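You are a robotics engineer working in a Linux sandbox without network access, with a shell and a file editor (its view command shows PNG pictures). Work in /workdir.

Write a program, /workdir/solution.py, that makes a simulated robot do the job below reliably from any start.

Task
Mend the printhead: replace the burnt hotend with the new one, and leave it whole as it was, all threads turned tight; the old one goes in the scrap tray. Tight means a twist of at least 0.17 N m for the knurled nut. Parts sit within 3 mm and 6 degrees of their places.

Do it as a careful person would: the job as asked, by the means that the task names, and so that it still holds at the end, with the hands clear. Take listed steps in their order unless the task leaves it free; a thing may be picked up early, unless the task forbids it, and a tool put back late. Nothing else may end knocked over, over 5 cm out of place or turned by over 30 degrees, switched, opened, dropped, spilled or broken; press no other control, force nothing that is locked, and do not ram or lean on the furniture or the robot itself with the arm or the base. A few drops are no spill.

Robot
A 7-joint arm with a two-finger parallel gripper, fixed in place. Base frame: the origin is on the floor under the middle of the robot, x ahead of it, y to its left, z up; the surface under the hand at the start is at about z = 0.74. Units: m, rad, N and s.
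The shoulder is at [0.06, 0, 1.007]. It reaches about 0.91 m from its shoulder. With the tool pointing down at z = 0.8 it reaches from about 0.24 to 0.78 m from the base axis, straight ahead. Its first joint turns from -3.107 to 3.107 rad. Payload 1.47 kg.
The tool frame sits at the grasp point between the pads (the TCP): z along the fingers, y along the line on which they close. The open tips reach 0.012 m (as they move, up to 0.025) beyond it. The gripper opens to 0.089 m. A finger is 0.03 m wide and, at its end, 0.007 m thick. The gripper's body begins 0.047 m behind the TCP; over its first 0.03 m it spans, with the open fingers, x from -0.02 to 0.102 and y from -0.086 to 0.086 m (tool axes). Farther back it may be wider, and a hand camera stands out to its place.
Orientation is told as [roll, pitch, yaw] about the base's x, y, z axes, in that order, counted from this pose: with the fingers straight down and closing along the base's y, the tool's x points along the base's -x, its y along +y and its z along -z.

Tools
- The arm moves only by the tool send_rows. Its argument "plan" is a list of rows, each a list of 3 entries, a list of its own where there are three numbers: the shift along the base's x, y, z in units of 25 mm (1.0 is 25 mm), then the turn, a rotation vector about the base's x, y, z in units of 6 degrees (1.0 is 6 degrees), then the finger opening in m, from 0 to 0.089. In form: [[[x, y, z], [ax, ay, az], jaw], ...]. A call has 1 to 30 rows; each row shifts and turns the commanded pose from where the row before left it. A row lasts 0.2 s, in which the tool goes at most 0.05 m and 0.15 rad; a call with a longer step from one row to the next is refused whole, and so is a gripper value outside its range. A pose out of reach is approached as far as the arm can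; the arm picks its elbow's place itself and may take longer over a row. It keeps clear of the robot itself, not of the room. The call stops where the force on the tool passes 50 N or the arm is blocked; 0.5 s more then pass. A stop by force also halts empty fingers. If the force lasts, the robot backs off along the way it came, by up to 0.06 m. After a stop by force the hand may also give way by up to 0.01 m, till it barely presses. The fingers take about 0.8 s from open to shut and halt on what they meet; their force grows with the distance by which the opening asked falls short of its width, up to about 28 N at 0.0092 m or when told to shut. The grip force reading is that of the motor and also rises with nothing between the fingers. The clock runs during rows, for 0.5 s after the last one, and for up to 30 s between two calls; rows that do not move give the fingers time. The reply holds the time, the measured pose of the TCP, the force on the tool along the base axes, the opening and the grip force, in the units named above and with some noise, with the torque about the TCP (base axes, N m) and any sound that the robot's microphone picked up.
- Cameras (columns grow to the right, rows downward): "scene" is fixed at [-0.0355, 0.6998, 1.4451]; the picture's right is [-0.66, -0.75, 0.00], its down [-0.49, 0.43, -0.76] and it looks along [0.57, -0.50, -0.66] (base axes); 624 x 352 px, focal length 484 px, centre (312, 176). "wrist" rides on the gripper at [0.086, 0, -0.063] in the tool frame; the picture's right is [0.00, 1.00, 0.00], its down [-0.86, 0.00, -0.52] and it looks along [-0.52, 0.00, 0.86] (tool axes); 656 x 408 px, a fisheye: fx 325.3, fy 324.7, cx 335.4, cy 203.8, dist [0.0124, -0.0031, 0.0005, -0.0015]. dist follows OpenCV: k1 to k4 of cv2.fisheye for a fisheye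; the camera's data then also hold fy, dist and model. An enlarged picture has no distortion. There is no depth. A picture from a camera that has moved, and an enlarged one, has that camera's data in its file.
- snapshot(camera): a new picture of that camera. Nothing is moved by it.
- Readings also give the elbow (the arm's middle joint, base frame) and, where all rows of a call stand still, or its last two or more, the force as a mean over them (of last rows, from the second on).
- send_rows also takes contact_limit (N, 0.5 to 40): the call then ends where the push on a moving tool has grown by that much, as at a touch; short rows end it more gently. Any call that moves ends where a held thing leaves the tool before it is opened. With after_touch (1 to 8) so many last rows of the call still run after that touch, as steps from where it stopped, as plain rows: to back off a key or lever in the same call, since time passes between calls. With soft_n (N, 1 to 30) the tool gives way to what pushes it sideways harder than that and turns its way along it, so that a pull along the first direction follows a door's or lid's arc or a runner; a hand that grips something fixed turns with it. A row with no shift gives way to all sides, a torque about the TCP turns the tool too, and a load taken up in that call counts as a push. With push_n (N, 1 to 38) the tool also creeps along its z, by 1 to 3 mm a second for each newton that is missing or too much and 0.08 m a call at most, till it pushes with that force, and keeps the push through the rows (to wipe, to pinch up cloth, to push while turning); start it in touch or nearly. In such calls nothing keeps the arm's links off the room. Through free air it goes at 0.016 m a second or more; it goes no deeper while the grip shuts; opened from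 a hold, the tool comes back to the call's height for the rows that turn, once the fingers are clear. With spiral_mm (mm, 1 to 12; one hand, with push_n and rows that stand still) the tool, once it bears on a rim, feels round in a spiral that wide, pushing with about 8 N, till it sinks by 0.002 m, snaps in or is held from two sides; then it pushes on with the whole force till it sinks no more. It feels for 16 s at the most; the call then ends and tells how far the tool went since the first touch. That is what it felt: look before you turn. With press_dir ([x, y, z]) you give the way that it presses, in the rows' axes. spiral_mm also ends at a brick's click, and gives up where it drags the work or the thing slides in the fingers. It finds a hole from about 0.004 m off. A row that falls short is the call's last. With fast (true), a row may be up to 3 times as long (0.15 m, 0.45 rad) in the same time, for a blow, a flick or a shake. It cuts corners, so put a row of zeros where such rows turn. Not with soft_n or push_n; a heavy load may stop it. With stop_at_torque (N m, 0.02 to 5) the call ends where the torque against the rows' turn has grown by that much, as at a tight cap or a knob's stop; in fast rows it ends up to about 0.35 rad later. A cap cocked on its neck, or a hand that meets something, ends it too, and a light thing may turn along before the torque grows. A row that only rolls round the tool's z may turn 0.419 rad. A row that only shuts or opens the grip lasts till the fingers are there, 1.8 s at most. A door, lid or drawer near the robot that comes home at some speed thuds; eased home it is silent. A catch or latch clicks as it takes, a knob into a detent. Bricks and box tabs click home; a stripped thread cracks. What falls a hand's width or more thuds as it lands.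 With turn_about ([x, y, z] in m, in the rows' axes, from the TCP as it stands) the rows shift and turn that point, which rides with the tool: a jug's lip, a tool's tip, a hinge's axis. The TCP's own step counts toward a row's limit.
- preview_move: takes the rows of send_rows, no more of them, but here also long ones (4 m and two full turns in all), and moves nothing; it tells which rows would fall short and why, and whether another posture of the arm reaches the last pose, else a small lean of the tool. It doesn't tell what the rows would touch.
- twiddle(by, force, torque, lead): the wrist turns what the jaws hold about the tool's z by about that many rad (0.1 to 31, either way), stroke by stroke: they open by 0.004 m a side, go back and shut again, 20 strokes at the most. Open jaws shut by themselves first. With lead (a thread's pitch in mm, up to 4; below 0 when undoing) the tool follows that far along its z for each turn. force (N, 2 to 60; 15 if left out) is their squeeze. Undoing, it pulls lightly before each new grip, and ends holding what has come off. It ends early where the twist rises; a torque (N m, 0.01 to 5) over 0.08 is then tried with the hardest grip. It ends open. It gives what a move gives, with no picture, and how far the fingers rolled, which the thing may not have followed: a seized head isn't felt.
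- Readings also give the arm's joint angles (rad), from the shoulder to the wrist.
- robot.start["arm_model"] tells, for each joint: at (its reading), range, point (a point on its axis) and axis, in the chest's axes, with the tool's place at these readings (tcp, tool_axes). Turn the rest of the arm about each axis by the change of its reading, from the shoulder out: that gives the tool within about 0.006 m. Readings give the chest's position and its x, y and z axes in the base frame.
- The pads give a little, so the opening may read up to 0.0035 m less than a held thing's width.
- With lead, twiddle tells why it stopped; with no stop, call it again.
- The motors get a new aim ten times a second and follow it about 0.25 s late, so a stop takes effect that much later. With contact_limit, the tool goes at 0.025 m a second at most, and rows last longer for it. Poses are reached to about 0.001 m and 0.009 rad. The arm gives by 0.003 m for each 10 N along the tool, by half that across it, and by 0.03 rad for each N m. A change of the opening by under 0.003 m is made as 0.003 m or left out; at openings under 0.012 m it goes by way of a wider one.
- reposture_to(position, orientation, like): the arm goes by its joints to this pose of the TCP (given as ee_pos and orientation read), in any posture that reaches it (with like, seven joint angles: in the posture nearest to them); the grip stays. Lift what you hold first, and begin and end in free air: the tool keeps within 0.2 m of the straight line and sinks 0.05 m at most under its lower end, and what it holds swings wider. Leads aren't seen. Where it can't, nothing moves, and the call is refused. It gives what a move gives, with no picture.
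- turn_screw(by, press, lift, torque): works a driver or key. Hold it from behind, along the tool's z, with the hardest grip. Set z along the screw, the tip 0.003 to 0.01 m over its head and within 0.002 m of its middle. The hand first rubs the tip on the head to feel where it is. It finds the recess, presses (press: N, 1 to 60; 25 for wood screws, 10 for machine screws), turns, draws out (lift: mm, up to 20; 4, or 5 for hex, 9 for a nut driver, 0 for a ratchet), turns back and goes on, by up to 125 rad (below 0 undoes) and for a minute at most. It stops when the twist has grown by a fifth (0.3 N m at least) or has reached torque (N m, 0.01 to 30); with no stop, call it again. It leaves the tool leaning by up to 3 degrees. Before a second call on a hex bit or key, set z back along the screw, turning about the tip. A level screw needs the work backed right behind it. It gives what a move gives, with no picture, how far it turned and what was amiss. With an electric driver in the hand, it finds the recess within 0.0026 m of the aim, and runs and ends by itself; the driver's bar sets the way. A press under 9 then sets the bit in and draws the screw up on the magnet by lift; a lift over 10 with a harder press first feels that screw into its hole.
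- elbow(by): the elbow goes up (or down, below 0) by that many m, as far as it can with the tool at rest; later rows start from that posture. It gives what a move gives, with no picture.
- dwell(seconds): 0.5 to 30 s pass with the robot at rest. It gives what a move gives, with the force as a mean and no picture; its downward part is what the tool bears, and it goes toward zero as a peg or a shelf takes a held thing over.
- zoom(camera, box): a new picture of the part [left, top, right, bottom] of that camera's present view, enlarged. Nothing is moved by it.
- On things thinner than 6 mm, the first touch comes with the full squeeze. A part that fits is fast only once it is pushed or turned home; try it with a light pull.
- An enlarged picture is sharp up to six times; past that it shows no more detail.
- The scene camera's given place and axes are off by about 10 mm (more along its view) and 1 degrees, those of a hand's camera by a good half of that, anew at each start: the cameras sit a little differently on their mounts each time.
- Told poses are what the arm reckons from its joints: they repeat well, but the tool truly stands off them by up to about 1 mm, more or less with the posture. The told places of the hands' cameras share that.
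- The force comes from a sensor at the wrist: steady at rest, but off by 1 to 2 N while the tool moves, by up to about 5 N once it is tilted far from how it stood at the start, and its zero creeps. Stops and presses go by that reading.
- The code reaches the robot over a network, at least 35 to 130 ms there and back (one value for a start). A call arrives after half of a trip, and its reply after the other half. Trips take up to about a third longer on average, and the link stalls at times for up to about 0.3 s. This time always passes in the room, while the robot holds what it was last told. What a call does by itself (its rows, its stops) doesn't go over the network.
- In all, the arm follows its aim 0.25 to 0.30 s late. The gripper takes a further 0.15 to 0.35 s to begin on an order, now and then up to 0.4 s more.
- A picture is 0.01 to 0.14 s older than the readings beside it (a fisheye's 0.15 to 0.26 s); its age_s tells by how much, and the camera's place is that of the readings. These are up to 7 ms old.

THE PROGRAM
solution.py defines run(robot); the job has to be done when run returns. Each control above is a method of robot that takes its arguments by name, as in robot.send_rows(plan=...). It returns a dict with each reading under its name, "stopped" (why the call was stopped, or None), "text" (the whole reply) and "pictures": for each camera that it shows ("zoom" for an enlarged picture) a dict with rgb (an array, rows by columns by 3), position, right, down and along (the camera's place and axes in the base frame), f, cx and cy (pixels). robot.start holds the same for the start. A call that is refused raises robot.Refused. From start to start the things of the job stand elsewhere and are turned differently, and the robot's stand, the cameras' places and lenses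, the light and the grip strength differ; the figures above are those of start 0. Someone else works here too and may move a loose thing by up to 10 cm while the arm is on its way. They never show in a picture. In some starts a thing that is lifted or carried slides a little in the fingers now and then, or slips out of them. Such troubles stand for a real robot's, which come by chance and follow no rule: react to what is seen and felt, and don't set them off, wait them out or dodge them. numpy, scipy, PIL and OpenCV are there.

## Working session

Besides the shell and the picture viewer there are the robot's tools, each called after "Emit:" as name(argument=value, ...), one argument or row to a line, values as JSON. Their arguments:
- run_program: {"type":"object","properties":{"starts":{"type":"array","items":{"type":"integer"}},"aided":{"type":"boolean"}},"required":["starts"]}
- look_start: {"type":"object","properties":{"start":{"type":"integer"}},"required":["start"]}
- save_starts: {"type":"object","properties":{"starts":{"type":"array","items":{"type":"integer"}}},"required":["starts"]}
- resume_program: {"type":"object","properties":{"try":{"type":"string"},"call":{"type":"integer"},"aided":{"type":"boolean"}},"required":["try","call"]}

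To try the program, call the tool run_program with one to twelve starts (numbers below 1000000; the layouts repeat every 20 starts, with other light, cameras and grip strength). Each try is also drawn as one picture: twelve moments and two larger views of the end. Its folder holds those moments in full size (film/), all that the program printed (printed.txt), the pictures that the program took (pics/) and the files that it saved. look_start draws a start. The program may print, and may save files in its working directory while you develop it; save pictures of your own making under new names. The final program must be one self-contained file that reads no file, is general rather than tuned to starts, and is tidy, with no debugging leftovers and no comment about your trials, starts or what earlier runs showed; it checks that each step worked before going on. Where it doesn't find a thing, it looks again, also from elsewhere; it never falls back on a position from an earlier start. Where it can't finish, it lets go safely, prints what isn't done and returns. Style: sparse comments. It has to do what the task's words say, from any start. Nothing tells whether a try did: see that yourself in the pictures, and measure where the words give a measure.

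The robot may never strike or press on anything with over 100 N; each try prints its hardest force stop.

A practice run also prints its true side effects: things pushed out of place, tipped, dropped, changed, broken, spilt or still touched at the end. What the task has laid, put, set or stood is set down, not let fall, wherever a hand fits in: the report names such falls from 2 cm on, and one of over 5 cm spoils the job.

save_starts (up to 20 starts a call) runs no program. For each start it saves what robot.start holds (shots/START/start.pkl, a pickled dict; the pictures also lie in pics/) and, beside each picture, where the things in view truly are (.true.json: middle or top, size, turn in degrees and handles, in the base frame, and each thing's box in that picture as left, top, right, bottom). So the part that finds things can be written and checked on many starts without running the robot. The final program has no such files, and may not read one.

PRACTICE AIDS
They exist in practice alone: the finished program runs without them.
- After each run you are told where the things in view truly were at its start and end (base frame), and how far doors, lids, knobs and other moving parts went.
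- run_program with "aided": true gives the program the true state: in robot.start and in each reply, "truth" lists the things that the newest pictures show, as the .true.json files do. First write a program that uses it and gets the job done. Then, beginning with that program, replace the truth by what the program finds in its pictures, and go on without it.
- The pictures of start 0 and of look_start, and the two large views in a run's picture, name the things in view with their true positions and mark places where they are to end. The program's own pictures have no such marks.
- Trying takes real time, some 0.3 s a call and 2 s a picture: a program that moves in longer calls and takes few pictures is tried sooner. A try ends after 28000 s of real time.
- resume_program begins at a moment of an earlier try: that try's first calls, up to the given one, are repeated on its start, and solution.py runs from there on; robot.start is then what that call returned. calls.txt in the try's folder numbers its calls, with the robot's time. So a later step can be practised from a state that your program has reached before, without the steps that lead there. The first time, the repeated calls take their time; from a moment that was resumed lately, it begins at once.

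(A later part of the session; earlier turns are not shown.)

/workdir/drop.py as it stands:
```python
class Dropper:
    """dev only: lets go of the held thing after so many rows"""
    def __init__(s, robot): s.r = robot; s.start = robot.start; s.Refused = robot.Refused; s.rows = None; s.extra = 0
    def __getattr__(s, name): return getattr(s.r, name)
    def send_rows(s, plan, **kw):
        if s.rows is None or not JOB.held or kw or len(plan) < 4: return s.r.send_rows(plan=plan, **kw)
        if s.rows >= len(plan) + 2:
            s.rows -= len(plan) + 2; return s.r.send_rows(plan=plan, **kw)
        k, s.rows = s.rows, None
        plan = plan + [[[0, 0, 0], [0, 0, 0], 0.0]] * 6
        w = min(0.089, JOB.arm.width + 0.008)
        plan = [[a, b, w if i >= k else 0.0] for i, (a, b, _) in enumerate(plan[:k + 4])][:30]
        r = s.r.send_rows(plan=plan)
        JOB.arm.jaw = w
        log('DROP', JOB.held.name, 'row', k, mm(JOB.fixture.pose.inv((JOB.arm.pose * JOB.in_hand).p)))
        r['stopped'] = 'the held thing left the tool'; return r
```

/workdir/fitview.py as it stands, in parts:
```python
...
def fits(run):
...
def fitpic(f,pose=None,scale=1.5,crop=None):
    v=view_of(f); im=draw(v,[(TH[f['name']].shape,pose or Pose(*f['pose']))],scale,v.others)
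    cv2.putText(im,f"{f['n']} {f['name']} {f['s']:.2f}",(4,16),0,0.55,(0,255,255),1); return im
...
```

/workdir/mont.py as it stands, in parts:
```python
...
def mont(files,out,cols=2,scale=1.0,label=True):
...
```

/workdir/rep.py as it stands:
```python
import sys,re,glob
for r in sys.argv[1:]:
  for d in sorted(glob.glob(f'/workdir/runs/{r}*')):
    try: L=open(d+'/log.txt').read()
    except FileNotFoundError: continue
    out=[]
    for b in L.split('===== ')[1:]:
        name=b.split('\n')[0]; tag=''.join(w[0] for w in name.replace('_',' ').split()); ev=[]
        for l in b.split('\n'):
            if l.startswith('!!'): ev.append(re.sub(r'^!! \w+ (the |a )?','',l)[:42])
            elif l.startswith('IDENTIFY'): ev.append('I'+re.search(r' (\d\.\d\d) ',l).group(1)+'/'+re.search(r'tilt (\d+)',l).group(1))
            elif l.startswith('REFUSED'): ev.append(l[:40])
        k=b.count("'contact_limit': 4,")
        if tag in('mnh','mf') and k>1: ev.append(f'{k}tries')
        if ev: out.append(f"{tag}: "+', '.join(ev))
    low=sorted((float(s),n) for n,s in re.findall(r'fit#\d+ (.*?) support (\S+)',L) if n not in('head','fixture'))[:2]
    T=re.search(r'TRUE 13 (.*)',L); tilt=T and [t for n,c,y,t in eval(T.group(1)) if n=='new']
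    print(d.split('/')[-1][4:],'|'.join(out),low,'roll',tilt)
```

Emit:
run_program(
  starts=[22,29,37,32,41,43,44,45,47,48],
  aided=true,
)

```text
start 22: the program ran to its end; ended at 987 s after 695 calls; force stops 0; side effects: none; picture: runs/038_start22/film.png
truly, at the start (base frame, m): new hotend middle [0.365, 0.189, 0.751], turned -139.0 degrees; purple clamp middle [0.465, 0.22, 0.774], turned -90.0 degrees; black fan middle [0.465, 0.22, 0.793], turned -90.0 degrees; grey fan cover middle [0.465, 0.22, 0.798], turned -90.0 degrees; knurled nut middle [0.465, 0.253, 0.813], turned -90.0 degrees; knurled nut middle [0.465, 0.187, 0.813], turned -90.0 degrees; burnt hotend middle [0.458, 0.22, 0.769], turned -90.0 degrees; scrap tray top [0.412, 0.419, 0.744], turned -115.0 degrees; scrap tray middle [0.412, 0.419, 0.753], turned -115.0 degrees; orange filament spool middle [0.395, 0.75, 0.816], turned -85.0 degrees
truly, at the end (base frame, m): new hotend middle [0.458, 0.219, 0.769], turned -90.0 degrees; purple clamp middle [0.465, 0.22, 0.774], turned -90.0 degrees; black fan middle [0.464, 0.22, 0.793], turned -90.0 degrees; grey fan cover middle [0.465, 0.219, 0.798], turned -91.0 degrees; knurled nut middle [0.465, 0.253, 0.813], turned -148.0 degrees; knurled nut middle [0.465, 0.187, 0.813], turned -144.0 degrees; burnt hotend middle [0.409, 0.423, 0.755], turned -40.0 degrees; scrap tray top [0.412, 0.419, 0.744], turned -115.0 degrees; leaflet middle [0.69, 0.23, 0.873], turned -87.0 degrees; scrap tray middle [0.412, 0.419, 0.753], turned -115.0 degrees
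The hotend is replaced and both nuts are tight.

start 29: the program ran to its end; ended at 1064 s after 731 calls; force stops 0; side effects: none; picture: runs/038_start29/film.png
truly, at the start (base frame, m): new hotend middle [0.396, -0.003, 0.751], turned -103.0 degrees; purple clamp middle [0.465, 0.12, 0.774], turned -90.0 degrees; black fan middle [0.465, 0.12, 0.793], turned -90.0 degrees; grey fan cover middle [0.465, 0.12, 0.798], turned -90.0 degrees; knurled nut middle [0.465, 0.153, 0.813], turned -90.0 degrees; knurled nut middle [0.465, 0.087, 0.813], turned -90.0 degrees; burnt hotend middle [0.458, 0.12, 0.769], turned -90.0 degrees; scrap tray top [0.45, 0.291, 0.744], turned -109.0 degrees; scrap tray middle [0.45, 0.291, 0.753], turned -109.0 degrees
truly, at the end (base frame, m): new hotend middle [0.457, 0.12, 0.769], turned -90.0 degrees; purple clamp middle [0.465, 0.12, 0.774], turned 90.0 degrees; black fan middle [0.465, 0.12, 0.793], turned -90.0 degrees; grey fan cover middle [0.465, 0.12, 0.798], turned -90.0 degrees; knurled nut middle [0.465, 0.153, 0.813], turned -145.0 degrees; knurled nut middle [0.465, 0.087, 0.813], turned -129.0 degrees; burnt hotend middle [0.452, 0.289, 0.755], turned -34.0 degrees; scrap tray top [0.45, 0.291, 0.744], turned -109.0 degrees; scrap tray middle [0.45, 0.291, 0.753], turned -109.0 degrees; leaflet middle [0.687, 0.13, 0.873], turned -93.0 degrees
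The hotend is replaced and both nuts are tight.

start 37: the program ran to its end; ended at 1036 s after 726 calls; force stops 0; side effects: none; picture: runs/038_start37/film.png
truly, at the start (base frame, m): new hotend middle [0.397, 0.086, 0.751], turned -123.0 degrees; purple clamp middle [0.515, 0.12, 0.774], turned -90.0 degrees; grey fan cover middle [0.515, 0.12, 0.798], turned -90.0 degrees; knurled nut middle [0.515, 0.153, 0.813], turned -90.0 degrees; knurled nut middle [0.515, 0.087, 0.813], turned -90.0 degrees; burnt hotend middle [0.508, 0.12, 0.769], turned -90.0 degrees; scrap tray top [0.582, 0.378, 0.744], turned -103.0 degrees; scrap tray middle [0.582, 0.378, 0.753], turned -103.0 degrees; orange filament spool middle [0.445, 0.65, 0.816], turned -85.0 degrees
truly, at the end (base frame, m): new hotend middle [0.507, 0.119, 0.769], turned -90.0 degrees; purple clamp middle [0.515, 0.12, 0.774], turned -89.0 degrees; black fan middle [0.515, 0.12, 0.793], turned -89.0 degrees; grey fan cover middle [0.515, 0.119, 0.798], turned -89.0 degrees; knurled nut middle [0.515, 0.153, 0.813], turned -11.0 degrees; knurled nut middle [0.515, 0.087, 0.813], turned -128.0 degrees; burnt hotend middle [0.579, 0.381, 0.755], turned -27.0 degrees; scrap tray top [0.582, 0.378, 0.744], turned -103.0 degrees; leaflet middle [0.701, 0.0, 0.873], turned -78.0 degrees; scrap tray middle [0.582, 0.378, 0.753], turned -103.0 degrees
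The hotend is replaced and both nuts are tight.

start 32: the program ran to its end; ended at 1028 s after 730 calls; force stops 0; side effects: none; picture: runs/038_start32/film.png
truly, at the start (base frame, m): new hotend middle [0.42, -0.341, 0.751], turned -25.0 degrees; purple clamp middle [0.414, -0.244, 0.774], turned -135.0 degrees; black fan middle [0.414, -0.244, 0.793], turned -135.0 degrees; grey fan cover middle [0.414, -0.244, 0.798], turned -135.0 degrees; knurled nut middle [0.437, -0.221, 0.813], turned -135.0 degrees; knurled nut middle [0.39, -0.267, 0.813], turned -135.0 degrees; burnt hotend middle [0.408, -0.239, 0.769], turned -135.0 degrees; scrap tray top [0.498, -0.034, 0.744], turned -158.0 degrees; leaflet middle [0.536, -0.438, 0.873], turned -135.0 degrees; scrap tray middle [0.498, -0.034, 0.753], turned -158.0 degrees
truly, at the end (base frame, m): new hotend middle [0.408, -0.239, 0.769], turned -135.0 degrees; purple clamp middle [0.414, -0.244, 0.774], turned -135.0 degrees; black fan middle [0.414, -0.244, 0.793], turned -134.0 degrees; grey fan cover middle [0.414, -0.244, 0.798], turned -135.0 degrees; knurled nut middle [0.437, -0.221, 0.813], turned 177.0 degrees; knurled nut middle [0.39, -0.267, 0.813], turned 89.0 degrees; burnt hotend middle [0.498, -0.037, 0.755], turned -83.0 degrees; scrap tray top [0.498, -0.034, 0.744], turned -158.0 degrees; leaflet middle [0.536, -0.438, 0.873], turned -135.0 degrees; scrap tray middle [0.498, -0.034, 0.753], turned -158.0 degrees
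The hotend is replaced and both nuts are tight.

start 41: the program ran to its end; ended at 1050 s after 736 calls; force stops 0; side effects: none; picture: runs/038_start41/film.png
truly, at the start (base frame, m): new hotend middle [0.426, 0.347, 0.751], turned -118.0 degrees; purple clamp middle [0.315, 0.484, 0.774], turned -45.0 degrees; black fan middle [0.315, 0.484, 0.793], turned -45.0 degrees; grey fan cover middle [0.315, 0.484, 0.798], turned -45.0 degrees; knurled nut middle [0.291, 0.508, 0.813], turned -45.0 degrees; knurled nut middle [0.338, 0.461, 0.813], turned -45.0 degrees; burnt hotend middle [0.309, 0.479, 0.769], turned -45.0 degrees; scrap tray top [0.201, 0.624, 0.744], turned -18.0 degrees
truly, at the end (base frame, m): new hotend middle [0.309, 0.48, 0.769], turned -46.0 degrees; purple clamp middle [0.315, 0.485, 0.774], turned -45.0 degrees; black fan middle [0.315, 0.486, 0.793], turned -45.0 degrees; grey fan cover middle [0.314, 0.484, 0.798], turned -45.0 degrees; knurled nut middle [0.291, 0.508, 0.813], turned -93.0 degrees; knurled nut middle [0.338, 0.461, 0.813], turned -81.0 degrees; burnt hotend middle [0.198, 0.626, 0.755], turned -18.0 degrees; scrap tray top [0.201, 0.624, 0.744], turned -18.0 degrees; scrap tray middle [0.201, 0.624, 0.753], turned -18.0 degrees; leaflet middle [0.471, 0.66, 0.873], turned -46.0 degrees
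The hotend is replaced and both nuts are tight.

start 43: the program ran to its end; ended at 995 s after 707 calls; force stops 0; side effects: none; picture: runs/038_start43/film.png
truly, at the start (base frame, m): new hotend middle [0.13, 0.449, 0.751], turned -119.0 degrees; purple clamp middle [0.173, 0.555, 0.774], turned -45.0 degrees; black fan middle [0.173, 0.555, 0.793], turned -45.0 degrees; grey fan cover middle [0.173, 0.555, 0.798], turned -45.0 degrees; knurled nut middle [0.15, 0.578, 0.813], turned -45.0 degrees; knurled nut middle [0.196, 0.532, 0.813], turned -45.0 degrees; burnt hotend middle [0.168, 0.55, 0.769], turned -45.0 degrees; scrap tray top [-0.003, 0.741, 0.744], turned -31.0 degrees; leaflet middle [0.368, 0.624, 0.873], turned -51.0 degrees; scrap tray middle [-0.003, 0.741, 0.753], turned -31.0 degrees
truly, at the end (base frame, m): new hotend middle [0.168, 0.55, 0.769], turned -45.0 degrees; purple clamp middle [0.173, 0.556, 0.774], turned -46.0 degrees; black fan middle [0.173, 0.555, 0.793], turned -45.0 degrees; grey fan cover middle [0.174, 0.555, 0.798], turned -45.0 degrees; knurled nut middle [0.15, 0.578, 0.813], turned -109.0 degrees; knurled nut middle [0.196, 0.532, 0.813], turned -98.0 degrees; burnt hotend middle [0.0, 0.744, 0.755], turned 43.0 degrees; scrap tray top [-0.003, 0.741, 0.744], turned -31.0 degrees; leaflet middle [0.368, 0.624, 0.873], turned -51.0 degrees; scrap tray middle [-0.003, 0.741, 0.753], turned -31.0 degrees
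The hotend is replaced and both nuts are tight.

start 44: the program ran to its end; ended at 1784 s after 831 calls; force stops 0; side effects: none; picture: runs/038_start44/film.png
truly, at the start (base frame, m): new hotend middle [0.235, 0.447, 0.751], turned 104.0 degrees; purple clamp middle [0.35, 0.52, 0.774], turned -45.0 degrees; black fan middle [0.35, 0.52, 0.793], turned -45.0 degrees; grey fan cover middle [0.35, 0.52, 0.798], turned -45.0 degrees; knurled nut middle [0.327, 0.543, 0.813], turned -45.0 degrees; knurled nut middle [0.373, 0.496, 0.813], turned -45.0 degrees; burnt hotend middle [0.345, 0.514, 0.769], turned -45.0 degrees; scrap tray top [0.209, 0.686, 0.744], turned -61.0 degrees
truly, at the end (base frame, m): new hotend middle [0.235, 0.447, 0.751], turned 104.0 degrees; purple clamp middle [0.1, 0.617, 0.756], turned -45.0 degrees; black fan middle [0.197, 0.509, 0.747], turned -45.0 degrees; grey fan cover middle [0.451, 0.367, 0.748], turned -46.0 degrees; knurled nut middle [0.383, 0.413, 0.747], turned -71.0 degrees; knurled nut middle [0.276, 0.588, 0.747], turned -66.0 degrees; burnt hotend middle [0.345, 0.514, 0.769], turned -45.0 degrees; scrap tray top [0.209, 0.686, 0.744], turned -61.0 degrees
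Stopped: the burnt hotend was not found. Not done: put the burnt hotend in the scrap tray; fit the new hotend; fit the clamp; fit the fan; fit the fan cover; screw a nut on tight; screw a nut on tight.

start 45: the program ran to its end; ended at 1114 s after 772 calls; force stops 0; side effects: none; picture: runs/038_start45/film.png
truly, at the start (base frame, m): new hotend middle [0.044, 0.571, 0.751], turned -159.0 degrees; purple clamp middle [0.244, 0.484, 0.774], turned -45.0 degrees; black fan middle [0.244, 0.484, 0.793], turned -45.0 degrees; grey fan cover middle [0.244, 0.484, 0.798], turned -45.0 degrees; knurled nut middle [0.221, 0.508, 0.813], turned -45.0 degrees; knurled nut middle [0.267, 0.461, 0.813], turned -45.0 degrees; burnt hotend middle [0.239, 0.479, 0.769], turned -45.0 degrees; scrap tray top [0.099, 0.691, 0.744], turned -41.0 degrees; leaflet middle [0.402, 0.639, 0.873], turned -46.0 degrees
truly, at the end (base frame, m): new hotend middle [0.239, 0.479, 0.769], turned -45.0 degrees; purple clamp middle [0.244, 0.485, 0.774], turned 135.0 degrees; black fan middle [0.244, 0.485, 0.793], turned -44.0 degrees; grey fan cover middle [0.244, 0.485, 0.798], turned -45.0 degrees; knurled nut middle [0.221, 0.508, 0.813], turned -98.0 degrees; knurled nut middle [0.267, 0.461, 0.813], turned -100.0 degrees; burnt hotend middle [0.101, 0.693, 0.755], turned 34.0 degrees; scrap tray top [0.099, 0.691, 0.744], turned -41.0 degrees; leaflet middle [0.402, 0.639, 0.873], turned -46.0 degrees; scrap tray middle [0.099, 0.691, 0.753], turned -41.0 degrees
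The hotend is replaced and both nuts are tight.

start 47: the program ran to its end; ended at 1030 s after 726 calls; force stops 0; side effects: none; picture: runs/038_start47/film.png
truly, at the start (base frame, m): new hotend middle [0.536, 0.034, 0.751], turned 45.0 degrees; purple clamp middle [0.465, 0.17, 0.774], turned -90.0 degrees; black fan middle [0.465, 0.17, 0.793], turned -90.0 degrees; grey fan cover middle [0.465, 0.17, 0.798], turned -90.0 degrees; knurled nut middle [0.465, 0.203, 0.813], turned -90.0 degrees; knurled nut middle [0.465, 0.137, 0.813], turned -90.0 degrees; burnt hotend middle [0.458, 0.17, 0.769], turned -90.0 degrees; scrap tray top [0.386, 0.324, 0.744], turned -113.0 degrees; scrap tray middle [0.386, 0.324, 0.753], turned -113.0 degrees
truly, at the end (base frame, m): new hotend middle [0.457, 0.169, 0.769], turned -90.0 degrees; purple clamp middle [0.466, 0.17, 0.774], turned -90.0 degrees; black fan middle [0.466, 0.171, 0.793], turned -90.0 degrees; grey fan cover middle [0.465, 0.17, 0.798], turned -90.0 degrees; knurled nut middle [0.465, 0.203, 0.813], turned -146.0 degrees; knurled nut middle [0.465, 0.137, 0.813], turned 136.0 degrees; burnt hotend middle [0.39, 0.322, 0.755], turned -39.0 degrees; scrap tray top [0.386, 0.324, 0.744], turned -113.0 degrees; leaflet middle [0.684, 0.202, 0.873], turned -92.0 degrees; scrap tray middle [0.386, 0.324, 0.753], turned -113.0 degrees
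The hotend is replaced and both nuts are tight.

start 48: the program ran to its end; ended at 1066 s after 730 calls; force stops 0; side effects: none; picture: runs/038_start48/film.png
truly, at the start (base frame, m): new hotend middle [0.464, 0.051, 0.751], turned 70.0 degrees; purple clamp middle [0.465, 0.27, 0.774], turned -90.0 degrees; grey fan cover middle [0.465, 0.27, 0.798], turned -90.0 degrees; knurled nut middle [0.465, 0.303, 0.813], turned -90.0 degrees; knurled nut middle [0.465, 0.237, 0.813], turned -90.0 degrees; burnt hotend middle [0.458, 0.27, 0.769], turned -90.0 degrees; scrap tray top [0.457, 0.416, 0.744], turned -55.0 degrees
truly, at the end (base frame, m): new hotend middle [0.458, 0.27, 0.769], turned -90.0 degrees; purple clamp middle [0.465, 0.27, 0.774], turned -90.0 degrees; black fan middle [0.465, 0.271, 0.793], turned -90.0 degrees; grey fan cover middle [0.465, 0.27, 0.798], turned -90.0 degrees; knurled nut middle [0.465, 0.303, 0.813], turned -152.0 degrees; knurled nut middle [0.465, 0.237, 0.813], turned -150.0 degrees; burnt hotend middle [0.46, 0.418, 0.755], turned 20.0 degrees; scrap tray top [0.457, 0.416, 0.744], turned -55.0 degrees; scrap tray middle [0.457, 0.416, 0.753], turned -55.0 degrees; leaflet middle [0.682, 0.301, 0.873], turned -92.0 degrees
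The hotend is replaced and both nuts are tight.
```

```bash
cd /workdir && python3 rep.py 038 | cut -c1-330; awk '/===== discard/,0' runs/038_start44/log.txt | cut -c1-200 | head -24
```

```text
start22  [(0.66, 'fan'), (0.71, 'clamp')] roll [5]
start29 mnh: I0.92/0|mc: clamp slipped out of the fingers, I0.97/0 [(0.39, 'new hotend'), (0.64, 'scrap tray')] roll [1]
start32 ton: nut slipped out of the fingers, I0.85/2|tofc: something is in the way of the fan cover [(0.7, 'clamp'), (0.74, 'clamp')] roll [1]
start37  [(0.57, 'scrap tray'), (0.76, 'scrap tray')] roll [5]
start41 mnh: new hotend slipped out of the fingers, I0.91/4, 2tries [(0.57, 'nut (held)'), (0.59, 'clamp')] roll [5]
start43  [(0.77, 'scrap tray'), (0.79, 'nut')] roll [1]
start44 dbh: burnt hotend slipped out of the fingers, I0.00/0, I0.00/0, I0.00/0, I0.00/0, I0.00/0, I0.00/0, I0.00/0, I0.00/0, I0.00/0, I0.00/0, I0.00/0, I0.00/0, burnt hotend was not found, I0.00/0, I0.00/0, I0.00/0, I0.00/0, I0.00/0, I0.00/0, I0.00/0, I0.00/0, I0.00/0, I0.00/0, I0.00/0, I0.00/0, burnt hotend was not found, I0.0
start45 mc: I0.91/0 [(0.42, 'clamp'), (0.62, 'clamp')] roll [2]
start47 son: I0.84/0 [(0.43, 'nut'), (0.62, 'scrap tray')] roll [5]
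start48 dbh: scrap tray has moved, scrap tray has moved, I0.76/0, scrap tray has moved [(0.4, 'scrap tray'), (0.44, 'scrap tray')] roll [1]
===== discard burnt hotend
  305  {'n': 18, 'd': [221.0, -124.0, 2.0]} t454.6 [0.3222,0.4911,0.8234] [-0.001,0.349,-2.358] [-0.1,0.2,0.1] 0.0291 0.1 -0.02 j3,7 -0.112 0.527 
    fit#306 burnt hotend support 0.90 [344.4, 514.0, 769.0] yaw -45.1 tilt 0.0 fx [-0.2, -7.8, 29.0] yaw 0.1 tilt 0.0
  307  {'n': 2, 'd': [-0.2, 0.1, 0.0]} t456.1 [0.3221,0.4913,0.8233] [-0.001,0.349,-2.356] [0.1,0.2,0.1] 0.0291 0.0 0.0 j3,7 -0.112 0.527 
    fit#308 burnt hotend support 0.90 [344.4, 514.0, 769.0] yaw -45.2 tilt 0.0 fx [-0.2, -7.8, 29.0] yaw 0.0 tilt 0.0
  309  {'n': 1, 'd': [-0.0, 0.0, -8.0]} t457.3 [0.3223,0.4917,0.8155] [-0.001,0.349,-2.356] [-0.1,0.1,-0.1] 0.0291 0.2 -0.01 j3,7 -0.115 0.534 
  310  {'contact_limit': 6, 'n': 7, 'd': [0.0, 0.0, -27.0]} t459.4 [0.3221,0.4917,0.7882] [-0.001,0.349,-2.356] [0.2,-0.3,0.3] 0.0291 0.1 0.01 j3,7 -0.129 0.555 
    fit#311 burnt hotend support 0.92 [344.1, 514.0, 769.0] yaw -45.1 tilt 0.0 fx [-0.4, -8.0, 29.0] yaw 0.1 tilt 0.0
  312  {'n': 1, 'd': [-0.0, 0.2, 0.3]} t460.5 [0.3221,0.4917,0.7883] [-0.001,0.349,-2.356] [0.0,-0.3,0.4] 0.0291 0.1 0.01 j3,7 -0.129 0.555 
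  313  {'n': 1, 'd': [-0.0, 0.2, 0.2]} t461.4 [0.3221,0.4917,0.7883] [-0.001,0.349,-2.356] [0.0,-0.1,0.4] 0.0291 0.0 0.01 j3,7 -0.129 0.555 
  314  {'n': 1, 'd': [-0.0, 0.2, 0.2]} t462.4 [0.3221,0.4922,0.7898] [0.004,0.344,-2.363] [-0.4,0.3,0.4] 0.0291 0.1 -0.03 j3,7 -0.133 0.565 
  315  {'n': 1, 'd': [-0.0, -0.1, -0.6]} t463.2 [0.3225,0.4922,0.7883] [-0.002,0.349,-2.356] [0.0,-0.1,0.2] 0.0291 0.1 0.0 j3,7 -0.129 0.557 
  316  {'n': 1, 'd': [-0.2, -0.1, 0.1]} t464.1 [0.3226,0.4921,0.7883] [-0.002,0.349,-2.356] [0.0,-0.3,0.2] 0.0291 0.1 0.01 j3,7 -0.129 0.557 
  317  {'n': 1, 'd': [0.0, 0.0, 0.0]} t465.3 [0.3225,0.4921,0.7884] [0.005,0.354,-2.354] [0.4,-0.2,0.4] 0.018 27.9 0.0 j3,7 -0.147 0.572 
  318  {'n': 4, 'd': [0.0, 0.0, 6.0]} t466.8 [0.3225,0.492,0.7944] [0.005,0.354,-2.354] [0.3,-0.1,-0.2] 0.018 28.3 0.01 j3,7 -0.141 0.567 
  319  {'n': 7, 'd': [0.0, 0.0, 61.5]} t468.4 [0.3221,0.4915,0.8416] [0.005,0.354,-2.354] [0.1,0.0,0.2] 0.0 20.9 0.0 j3,7 -0.113 0.531 ['stopped in row 6: the held thing left the tool; the commanded p
!! Setback the burnt hotend slipped out of the fingers
  320  {'n': 1, 'd': [0.0, 0.0, 7.4]} t469.3 [0.3221,0.4916,0.8491] [0.005,0.354,-2.354] [-0.2,-0.1,0.0] 0.0 21.2 -0.02 j3,7 -0.11 0.525 
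  321  {'n': 17, 'd': [21.9, 21.7, 111.0]} t473.3 [0.3438,0.5137,0.9601] [-0.002,-0.002,-0.592] [0.2,-0.3,0.2] 0.0884 0.1 0.0 j3,7 0.305 -1.4 
  323  {'n': 14, 'd': [164.2, -76.4, -73.8]} t476.9 [0.509,0.4371,0.8855] [-0.002,0.0,-1.56] [0.3,0.1,0.2] 0.0884 0.0 -0.01 j3,7 0.049 -0.794 
  324  {'contact_limit': 8, 'n': 2, 'd': [0.0, 0.0, -6.2]} t478.0 [0.5083,0.4373,0.8795] [-0.002,0.0,-1.558] [0.3,0.0,0.2] 0.0884 0.1 0.0 j3,7 0.051 -0.792 
  326  {'n': 12, 'd': [0.0, 0.0, 0.0]} t481.1 [0.5083,0.4372,0.8792] [0.0,-0.002,-0.162] [0.1,-0.2,0.1] 0.0884 0.0 0.0 j3,7 0.318 -2.086 
IDENTIFY burnt hotend 0.00 fx [170.0, 54.0, 8.0] yaw 45.2 tilt 0.0 truth ([0.2, -7.3, 29.0], 6) err 163.2 8s
  328  {'n': 24, 'd': [-334.0, -75.4, 0.0]} t491.5 [0.1752,0.3614,0.879] [0.005,0.002,-1.145] [0.1,0.3,-0.2] 0.0884 0.1 -0.01 j3,7 0.51 -0.836 
```

```bash
cd /workdir && grep IDENTIFY runs/038_start44/log.txt | head -12 | cut -c22-58 | tr '\n' ' '; grep -n "saved 6" runs/038_start44/log.txt; python3 - <<'E'
import cv2, numpy as np, pickle,glob,os
P=sorted(glob.glob('runs/038_start44/pics/*_wrist.png'),key=lambda p:int(os.path.basename(p).split('_')[0]))
print([os.path.basename(p)[:4] for p in P[:14]])
m=cv2.imread('runs/038_start44/map6.png'); m=cv2.resize(m,(656,408))
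cv2.imwrite('/tmp/m.png',np.hstack([cv2.imread(P[9]),m]))
E
```

```text
 0.00 fx [170.0, 54.0, 8.0] yaw 45.2   0.00 fx [-12.0, -236.0, 8.0] yaw 45.  0.00 fx [38.0, -242.0, 8.0] yaw 45.2  0.00 fx [248.0, -242.0, 8.0] yaw 45.  0.00 fx [-268.0, 56.0, 8.0] yaw 45.2  0.00 fx [-280.0, 14.0, 8.0] yaw 45.2  0.00 fx [302.0, -242.0, 8.0] yaw 45.  0.00 fx [338.0, -236.0, 8.0] yaw 45.  0.00 fx [166.0, -242.0, 8.0] yaw 45.  0.00 fx [-156.0, 20.0, 8.0] yaw 45.2  0.00 fx [-84.0, -242.0, 8.0] yaw 45.  0.00 fx [212.0, -242.0, 8.0] yaw 45. 341:== saved 6 call 304
['000_', '004_', '007_', '010_', '155_', '281_', '299_', '322_', '341_', '364_', '377_', '390_', '404_', '417_']
```

View /tmp/m.png

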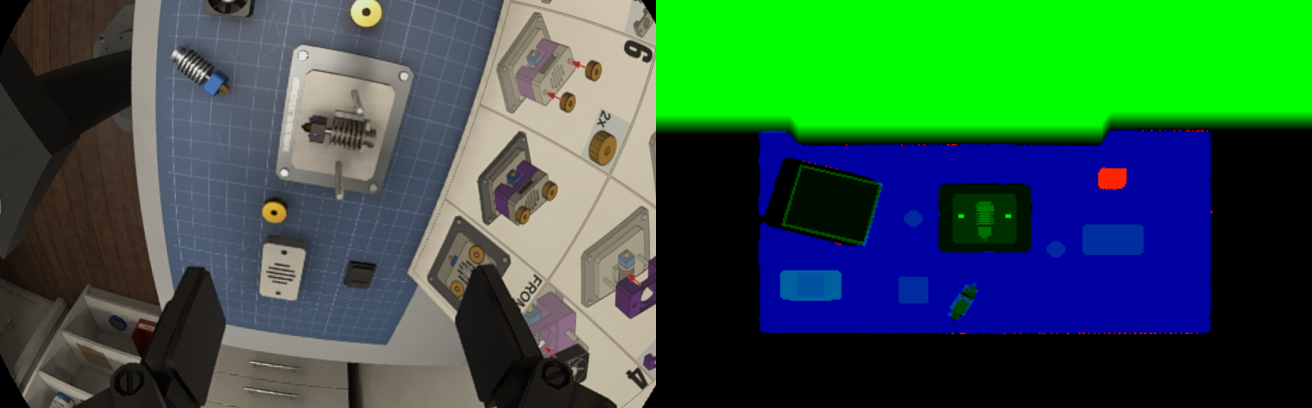

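```bash
cd /workdir && grep "fit#.*scrap tray\|!!" runs/038_start48/log.txt | cut -c1-130; grep -B9 "in the way" runs/038_start32/log.txt | cut -c1-190; sed -n '/def tray_shape/,$p' src/shapes.py; python3 - <<'E'
from fitview import *
F=[f for f in fits('038_start48') if f['name']=='scrap tray']
F=sorted(F,key=lambda f:f['s'])[:2]+[f for f in fits('038_start37') if f['name']=='scrap tray' and f['s']<.6][:1]
mont([fitpic(f,scale=.85) for f in F],'/tmp/fit.png',3)
E
```

```text
    fit#317 scrap tray support 0.64 [457.6, 416.0, 740.0] yaw 125.5 tilt 0.0 fx [-146.0, -7.6, 0.0] yaw -144.6 tilt 0.0
    fit#320 scrap tray support 0.47 [457.8, 416.5, 740.0] yaw 125.5 tilt 0.0 fx [-146.5, -7.4, 0.0] yaw -144.7 tilt 0.0
!! Setback the scrap tray has moved
    fit#322 scrap tray support 0.79 [458.2, 416.5, 740.0] yaw 125.4 tilt 0.0 fx [-146.5, -7.0, 0.0] yaw -144.8 tilt 0.0
    fit#325 scrap tray support 0.48 [457.5, 416.6, 740.0] yaw 125.5 tilt 0.0 fx [-146.6, -7.7, 0.0] yaw -144.6 tilt 0.0
!! Setback the scrap tray has moved
    fit#327 scrap tray support 0.44 [457.8, 416.4, 740.0] yaw 125.7 tilt 0.0 fx [-146.4, -7.4, 0.0] yaw -144.5 tilt 0.0
    fit#337 scrap tray support 0.59 [457.5, 415.9, 740.0] yaw 125.6 tilt 0.0 fx [-145.9, -7.6, 0.0] yaw -144.5 tilt 0.0
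    fit#340 scrap tray support 0.40 [457.8, 416.6, 740.0] yaw 125.5 tilt 0.0 fx [-146.6, -7.4, 0.0] yaw -144.7 tilt 0.0
!! Setback the scrap tray has moved
    fit#342 scrap tray support 0.67 [457.2, 416.4, 740.0] yaw 125.5 tilt 0.0 fx [-146.4, -8.0, 0.0] yaw -144.7 tilt 0.0
    fit#345 scrap tray support 0.84 [457.7, 416.4, 740.0] yaw 125.5 tilt 0.0 fx [-146.4, -7.5, 0.0] yaw -144.7 tilt 0.0
  277  {'n': 1, 'd': [-0.1, 0.1, 0.0]} t407.3 [0.4136,-0.2446,0.818] [0.0,0.0,-2.346] [0.2,0.1,0.0] 0.0564 0.1 0.0 j3,7 -0.255 -1.436 
  278  {'n': 1, 'd': [-0.2, 0.1, 0.0]} t408.1 [0.4136,-0.2446,0.818] [0.0,0.0,-2.346] [0.4,0.0,-0.3] 0.0564 0.2 0.0 j3,7 -0.255 -1.436 
  279  {'n': 1, 'd': [0.0, 0.0, 0.0]} t410.0 [0.4133,-0.2444,0.8181] [0.0,0.0,-2.346] [0.1,0.4,-0.1] 0.0459 28.0 0.0 j3,7 -0.253 -1.436 
  280  {'n': 4, 'd': [0.0, 0.0, 6.0]} t411.4 [0.4133,-0.2442,0.8233] [0.0,0.0,-2.346] [0.2,0.2,-0.7] 0.0459 27.7 -0.01 j3,7 -0.255 -1.433 
  281  {'n': 3, 'd': [0.0, 0.0, 29.3]} t412.8 [0.4128,-0.2439,0.8529] [0.0,0.0,-2.346] [0.3,0.1,-0.5] 0.0459 28.0 -0.01 j3,7 -0.26 -1.41 
  282  {'n': 11, 'd': [-140.7, -0.4, -55.0]} t415.6 [0.2719,-0.244,0.7978] [0.0,0.0,-2.346] [0.0,0.2,-0.6] 0.0459 28.1 0.0 j3,7 -0.398 -1.566 
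    fit#283 fan cover (held) support 0.96 [272.3, -243.5, 769.9] yaw -134.4 tilt 0.2 fx [98.8, -100.9, 29.9] yaw 0.2 tilt 0.2
  285  {'contact_limit': 5, 'n': 7, 'd': [-0.4, -0.4, -25.2]} t418.1 [0.2709,-0.2452,0.7735] [0.0,0.0,-2.346] [0.4,0.6,1.1] 0.0459 27.1 0.0 j3,7 -0.412 -1.618 
  286  {'contact_limit': 2.5, 'n': 14, 'd': [0.0, 0.0, -13.6]} t419.1 [0.2708,-0.2453,0.7735] [0.0,0.0,-2.346] [0.3,0.1,0.3] 0.0459 27.7 0.0 j3,7 -0.412 -1.618 ['stopped in row 2: the force 
!! Setback something is in the way of the fan cover
def tray_shape():
    s = Shape()
    s.ring(outline(119, 99, 5), 25.5)
    s.ring(outline(114, 94, 4), 25.5)
    s.solid(outline(114, 94, 4), 0, 4)
    for side in (-1, 1):
        s.solid(outline(2.5, 99, 0, 58.25 * side), 0, 25.5)
        s.solid(outline(119, 2.5, 0, 0, 48.25 * side), 0, 25.5)
    s.spot("red", level(outline(106, 86, 20), 26))
    s.spot("not red", level(outline(150, 130, 34), 13))
    return s


def printhead_shape(parts):
    s = fixture_shape()
    for part in parts:
        s.add(part.shape, part.seat)
    s.spot("vivid", level(np.r_[outline(62, 46), outline(84, 20)], 30).tolist()
           + [(x, y, 78) for x in (-STUD_X, STUD_X) for y in (-7, 7)])
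    s.spot("other", level(np.r_[outline(80, 66, 0, 0, -4), outline(40, 20)], 16))
    s.spot("mat", [(-90, 0, 0), (90, 0, 0), (-85, -70, 0), (85, -70, 0), (-30, -85, 0), (30, -85, 0)])
    return s
```

View /tmp/fit.png

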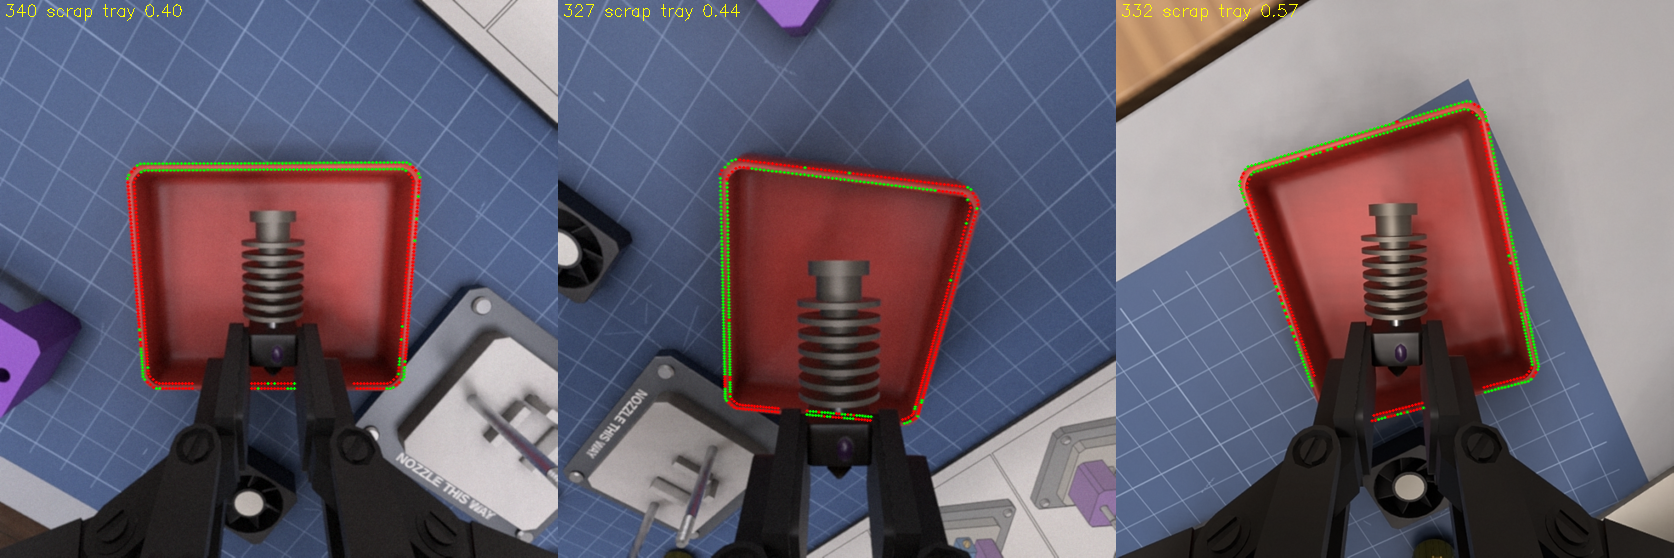

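```bash
cd /workdir && cat src/geometry.py | sed -n 1,188p | grep -n "class Shape" -A14; grep -n "last_seen" src/*.py dev.py e*.py drop.py | cut -c1-150
```

```text
91:class Shape:
92-    """Convex solids, their edges and some coloured spots; built in mm, kept in m."""
93-
94-    def __init__(self):
95-        self.hulls, self.faces, self.rounds, self.spots = [], [], [], {}
96-        self.points, self.tangents = np.zeros((0, 3)), np.zeros((0, 3))
97-
98-    @cached_property
99-    def corners(self):
100-        return np.concatenate(self.hulls)
101-
102-    @property
103-    def colour(self):
104-        return next(iter(self.spots))
105-
src/job.py:156:            thing.last_seen = self.fixture.pose.p
src/job.py:202:        tools = [self.lookout(thing.last_seen, 0.22)]
src/job.py:233:            nearness = np.exp(-distance(thing.last_seen) / (0.15 + 0.1 * len(tried)))
src/things.py:42:        self.pose = self.last_seen = None
src/things.py:46:        self.pose, self.last_seen = None, pose(self.shape.middle)
dev.py:49:              last=[t.last_seen for t in job.things], held=job.held and job.things.index(job.held), in_hand=pk(job.in_hand), grip=job.held a
dev.py:62:    for t, p in zip(job.things, st.get('last', [])): t.last_seen = p
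```

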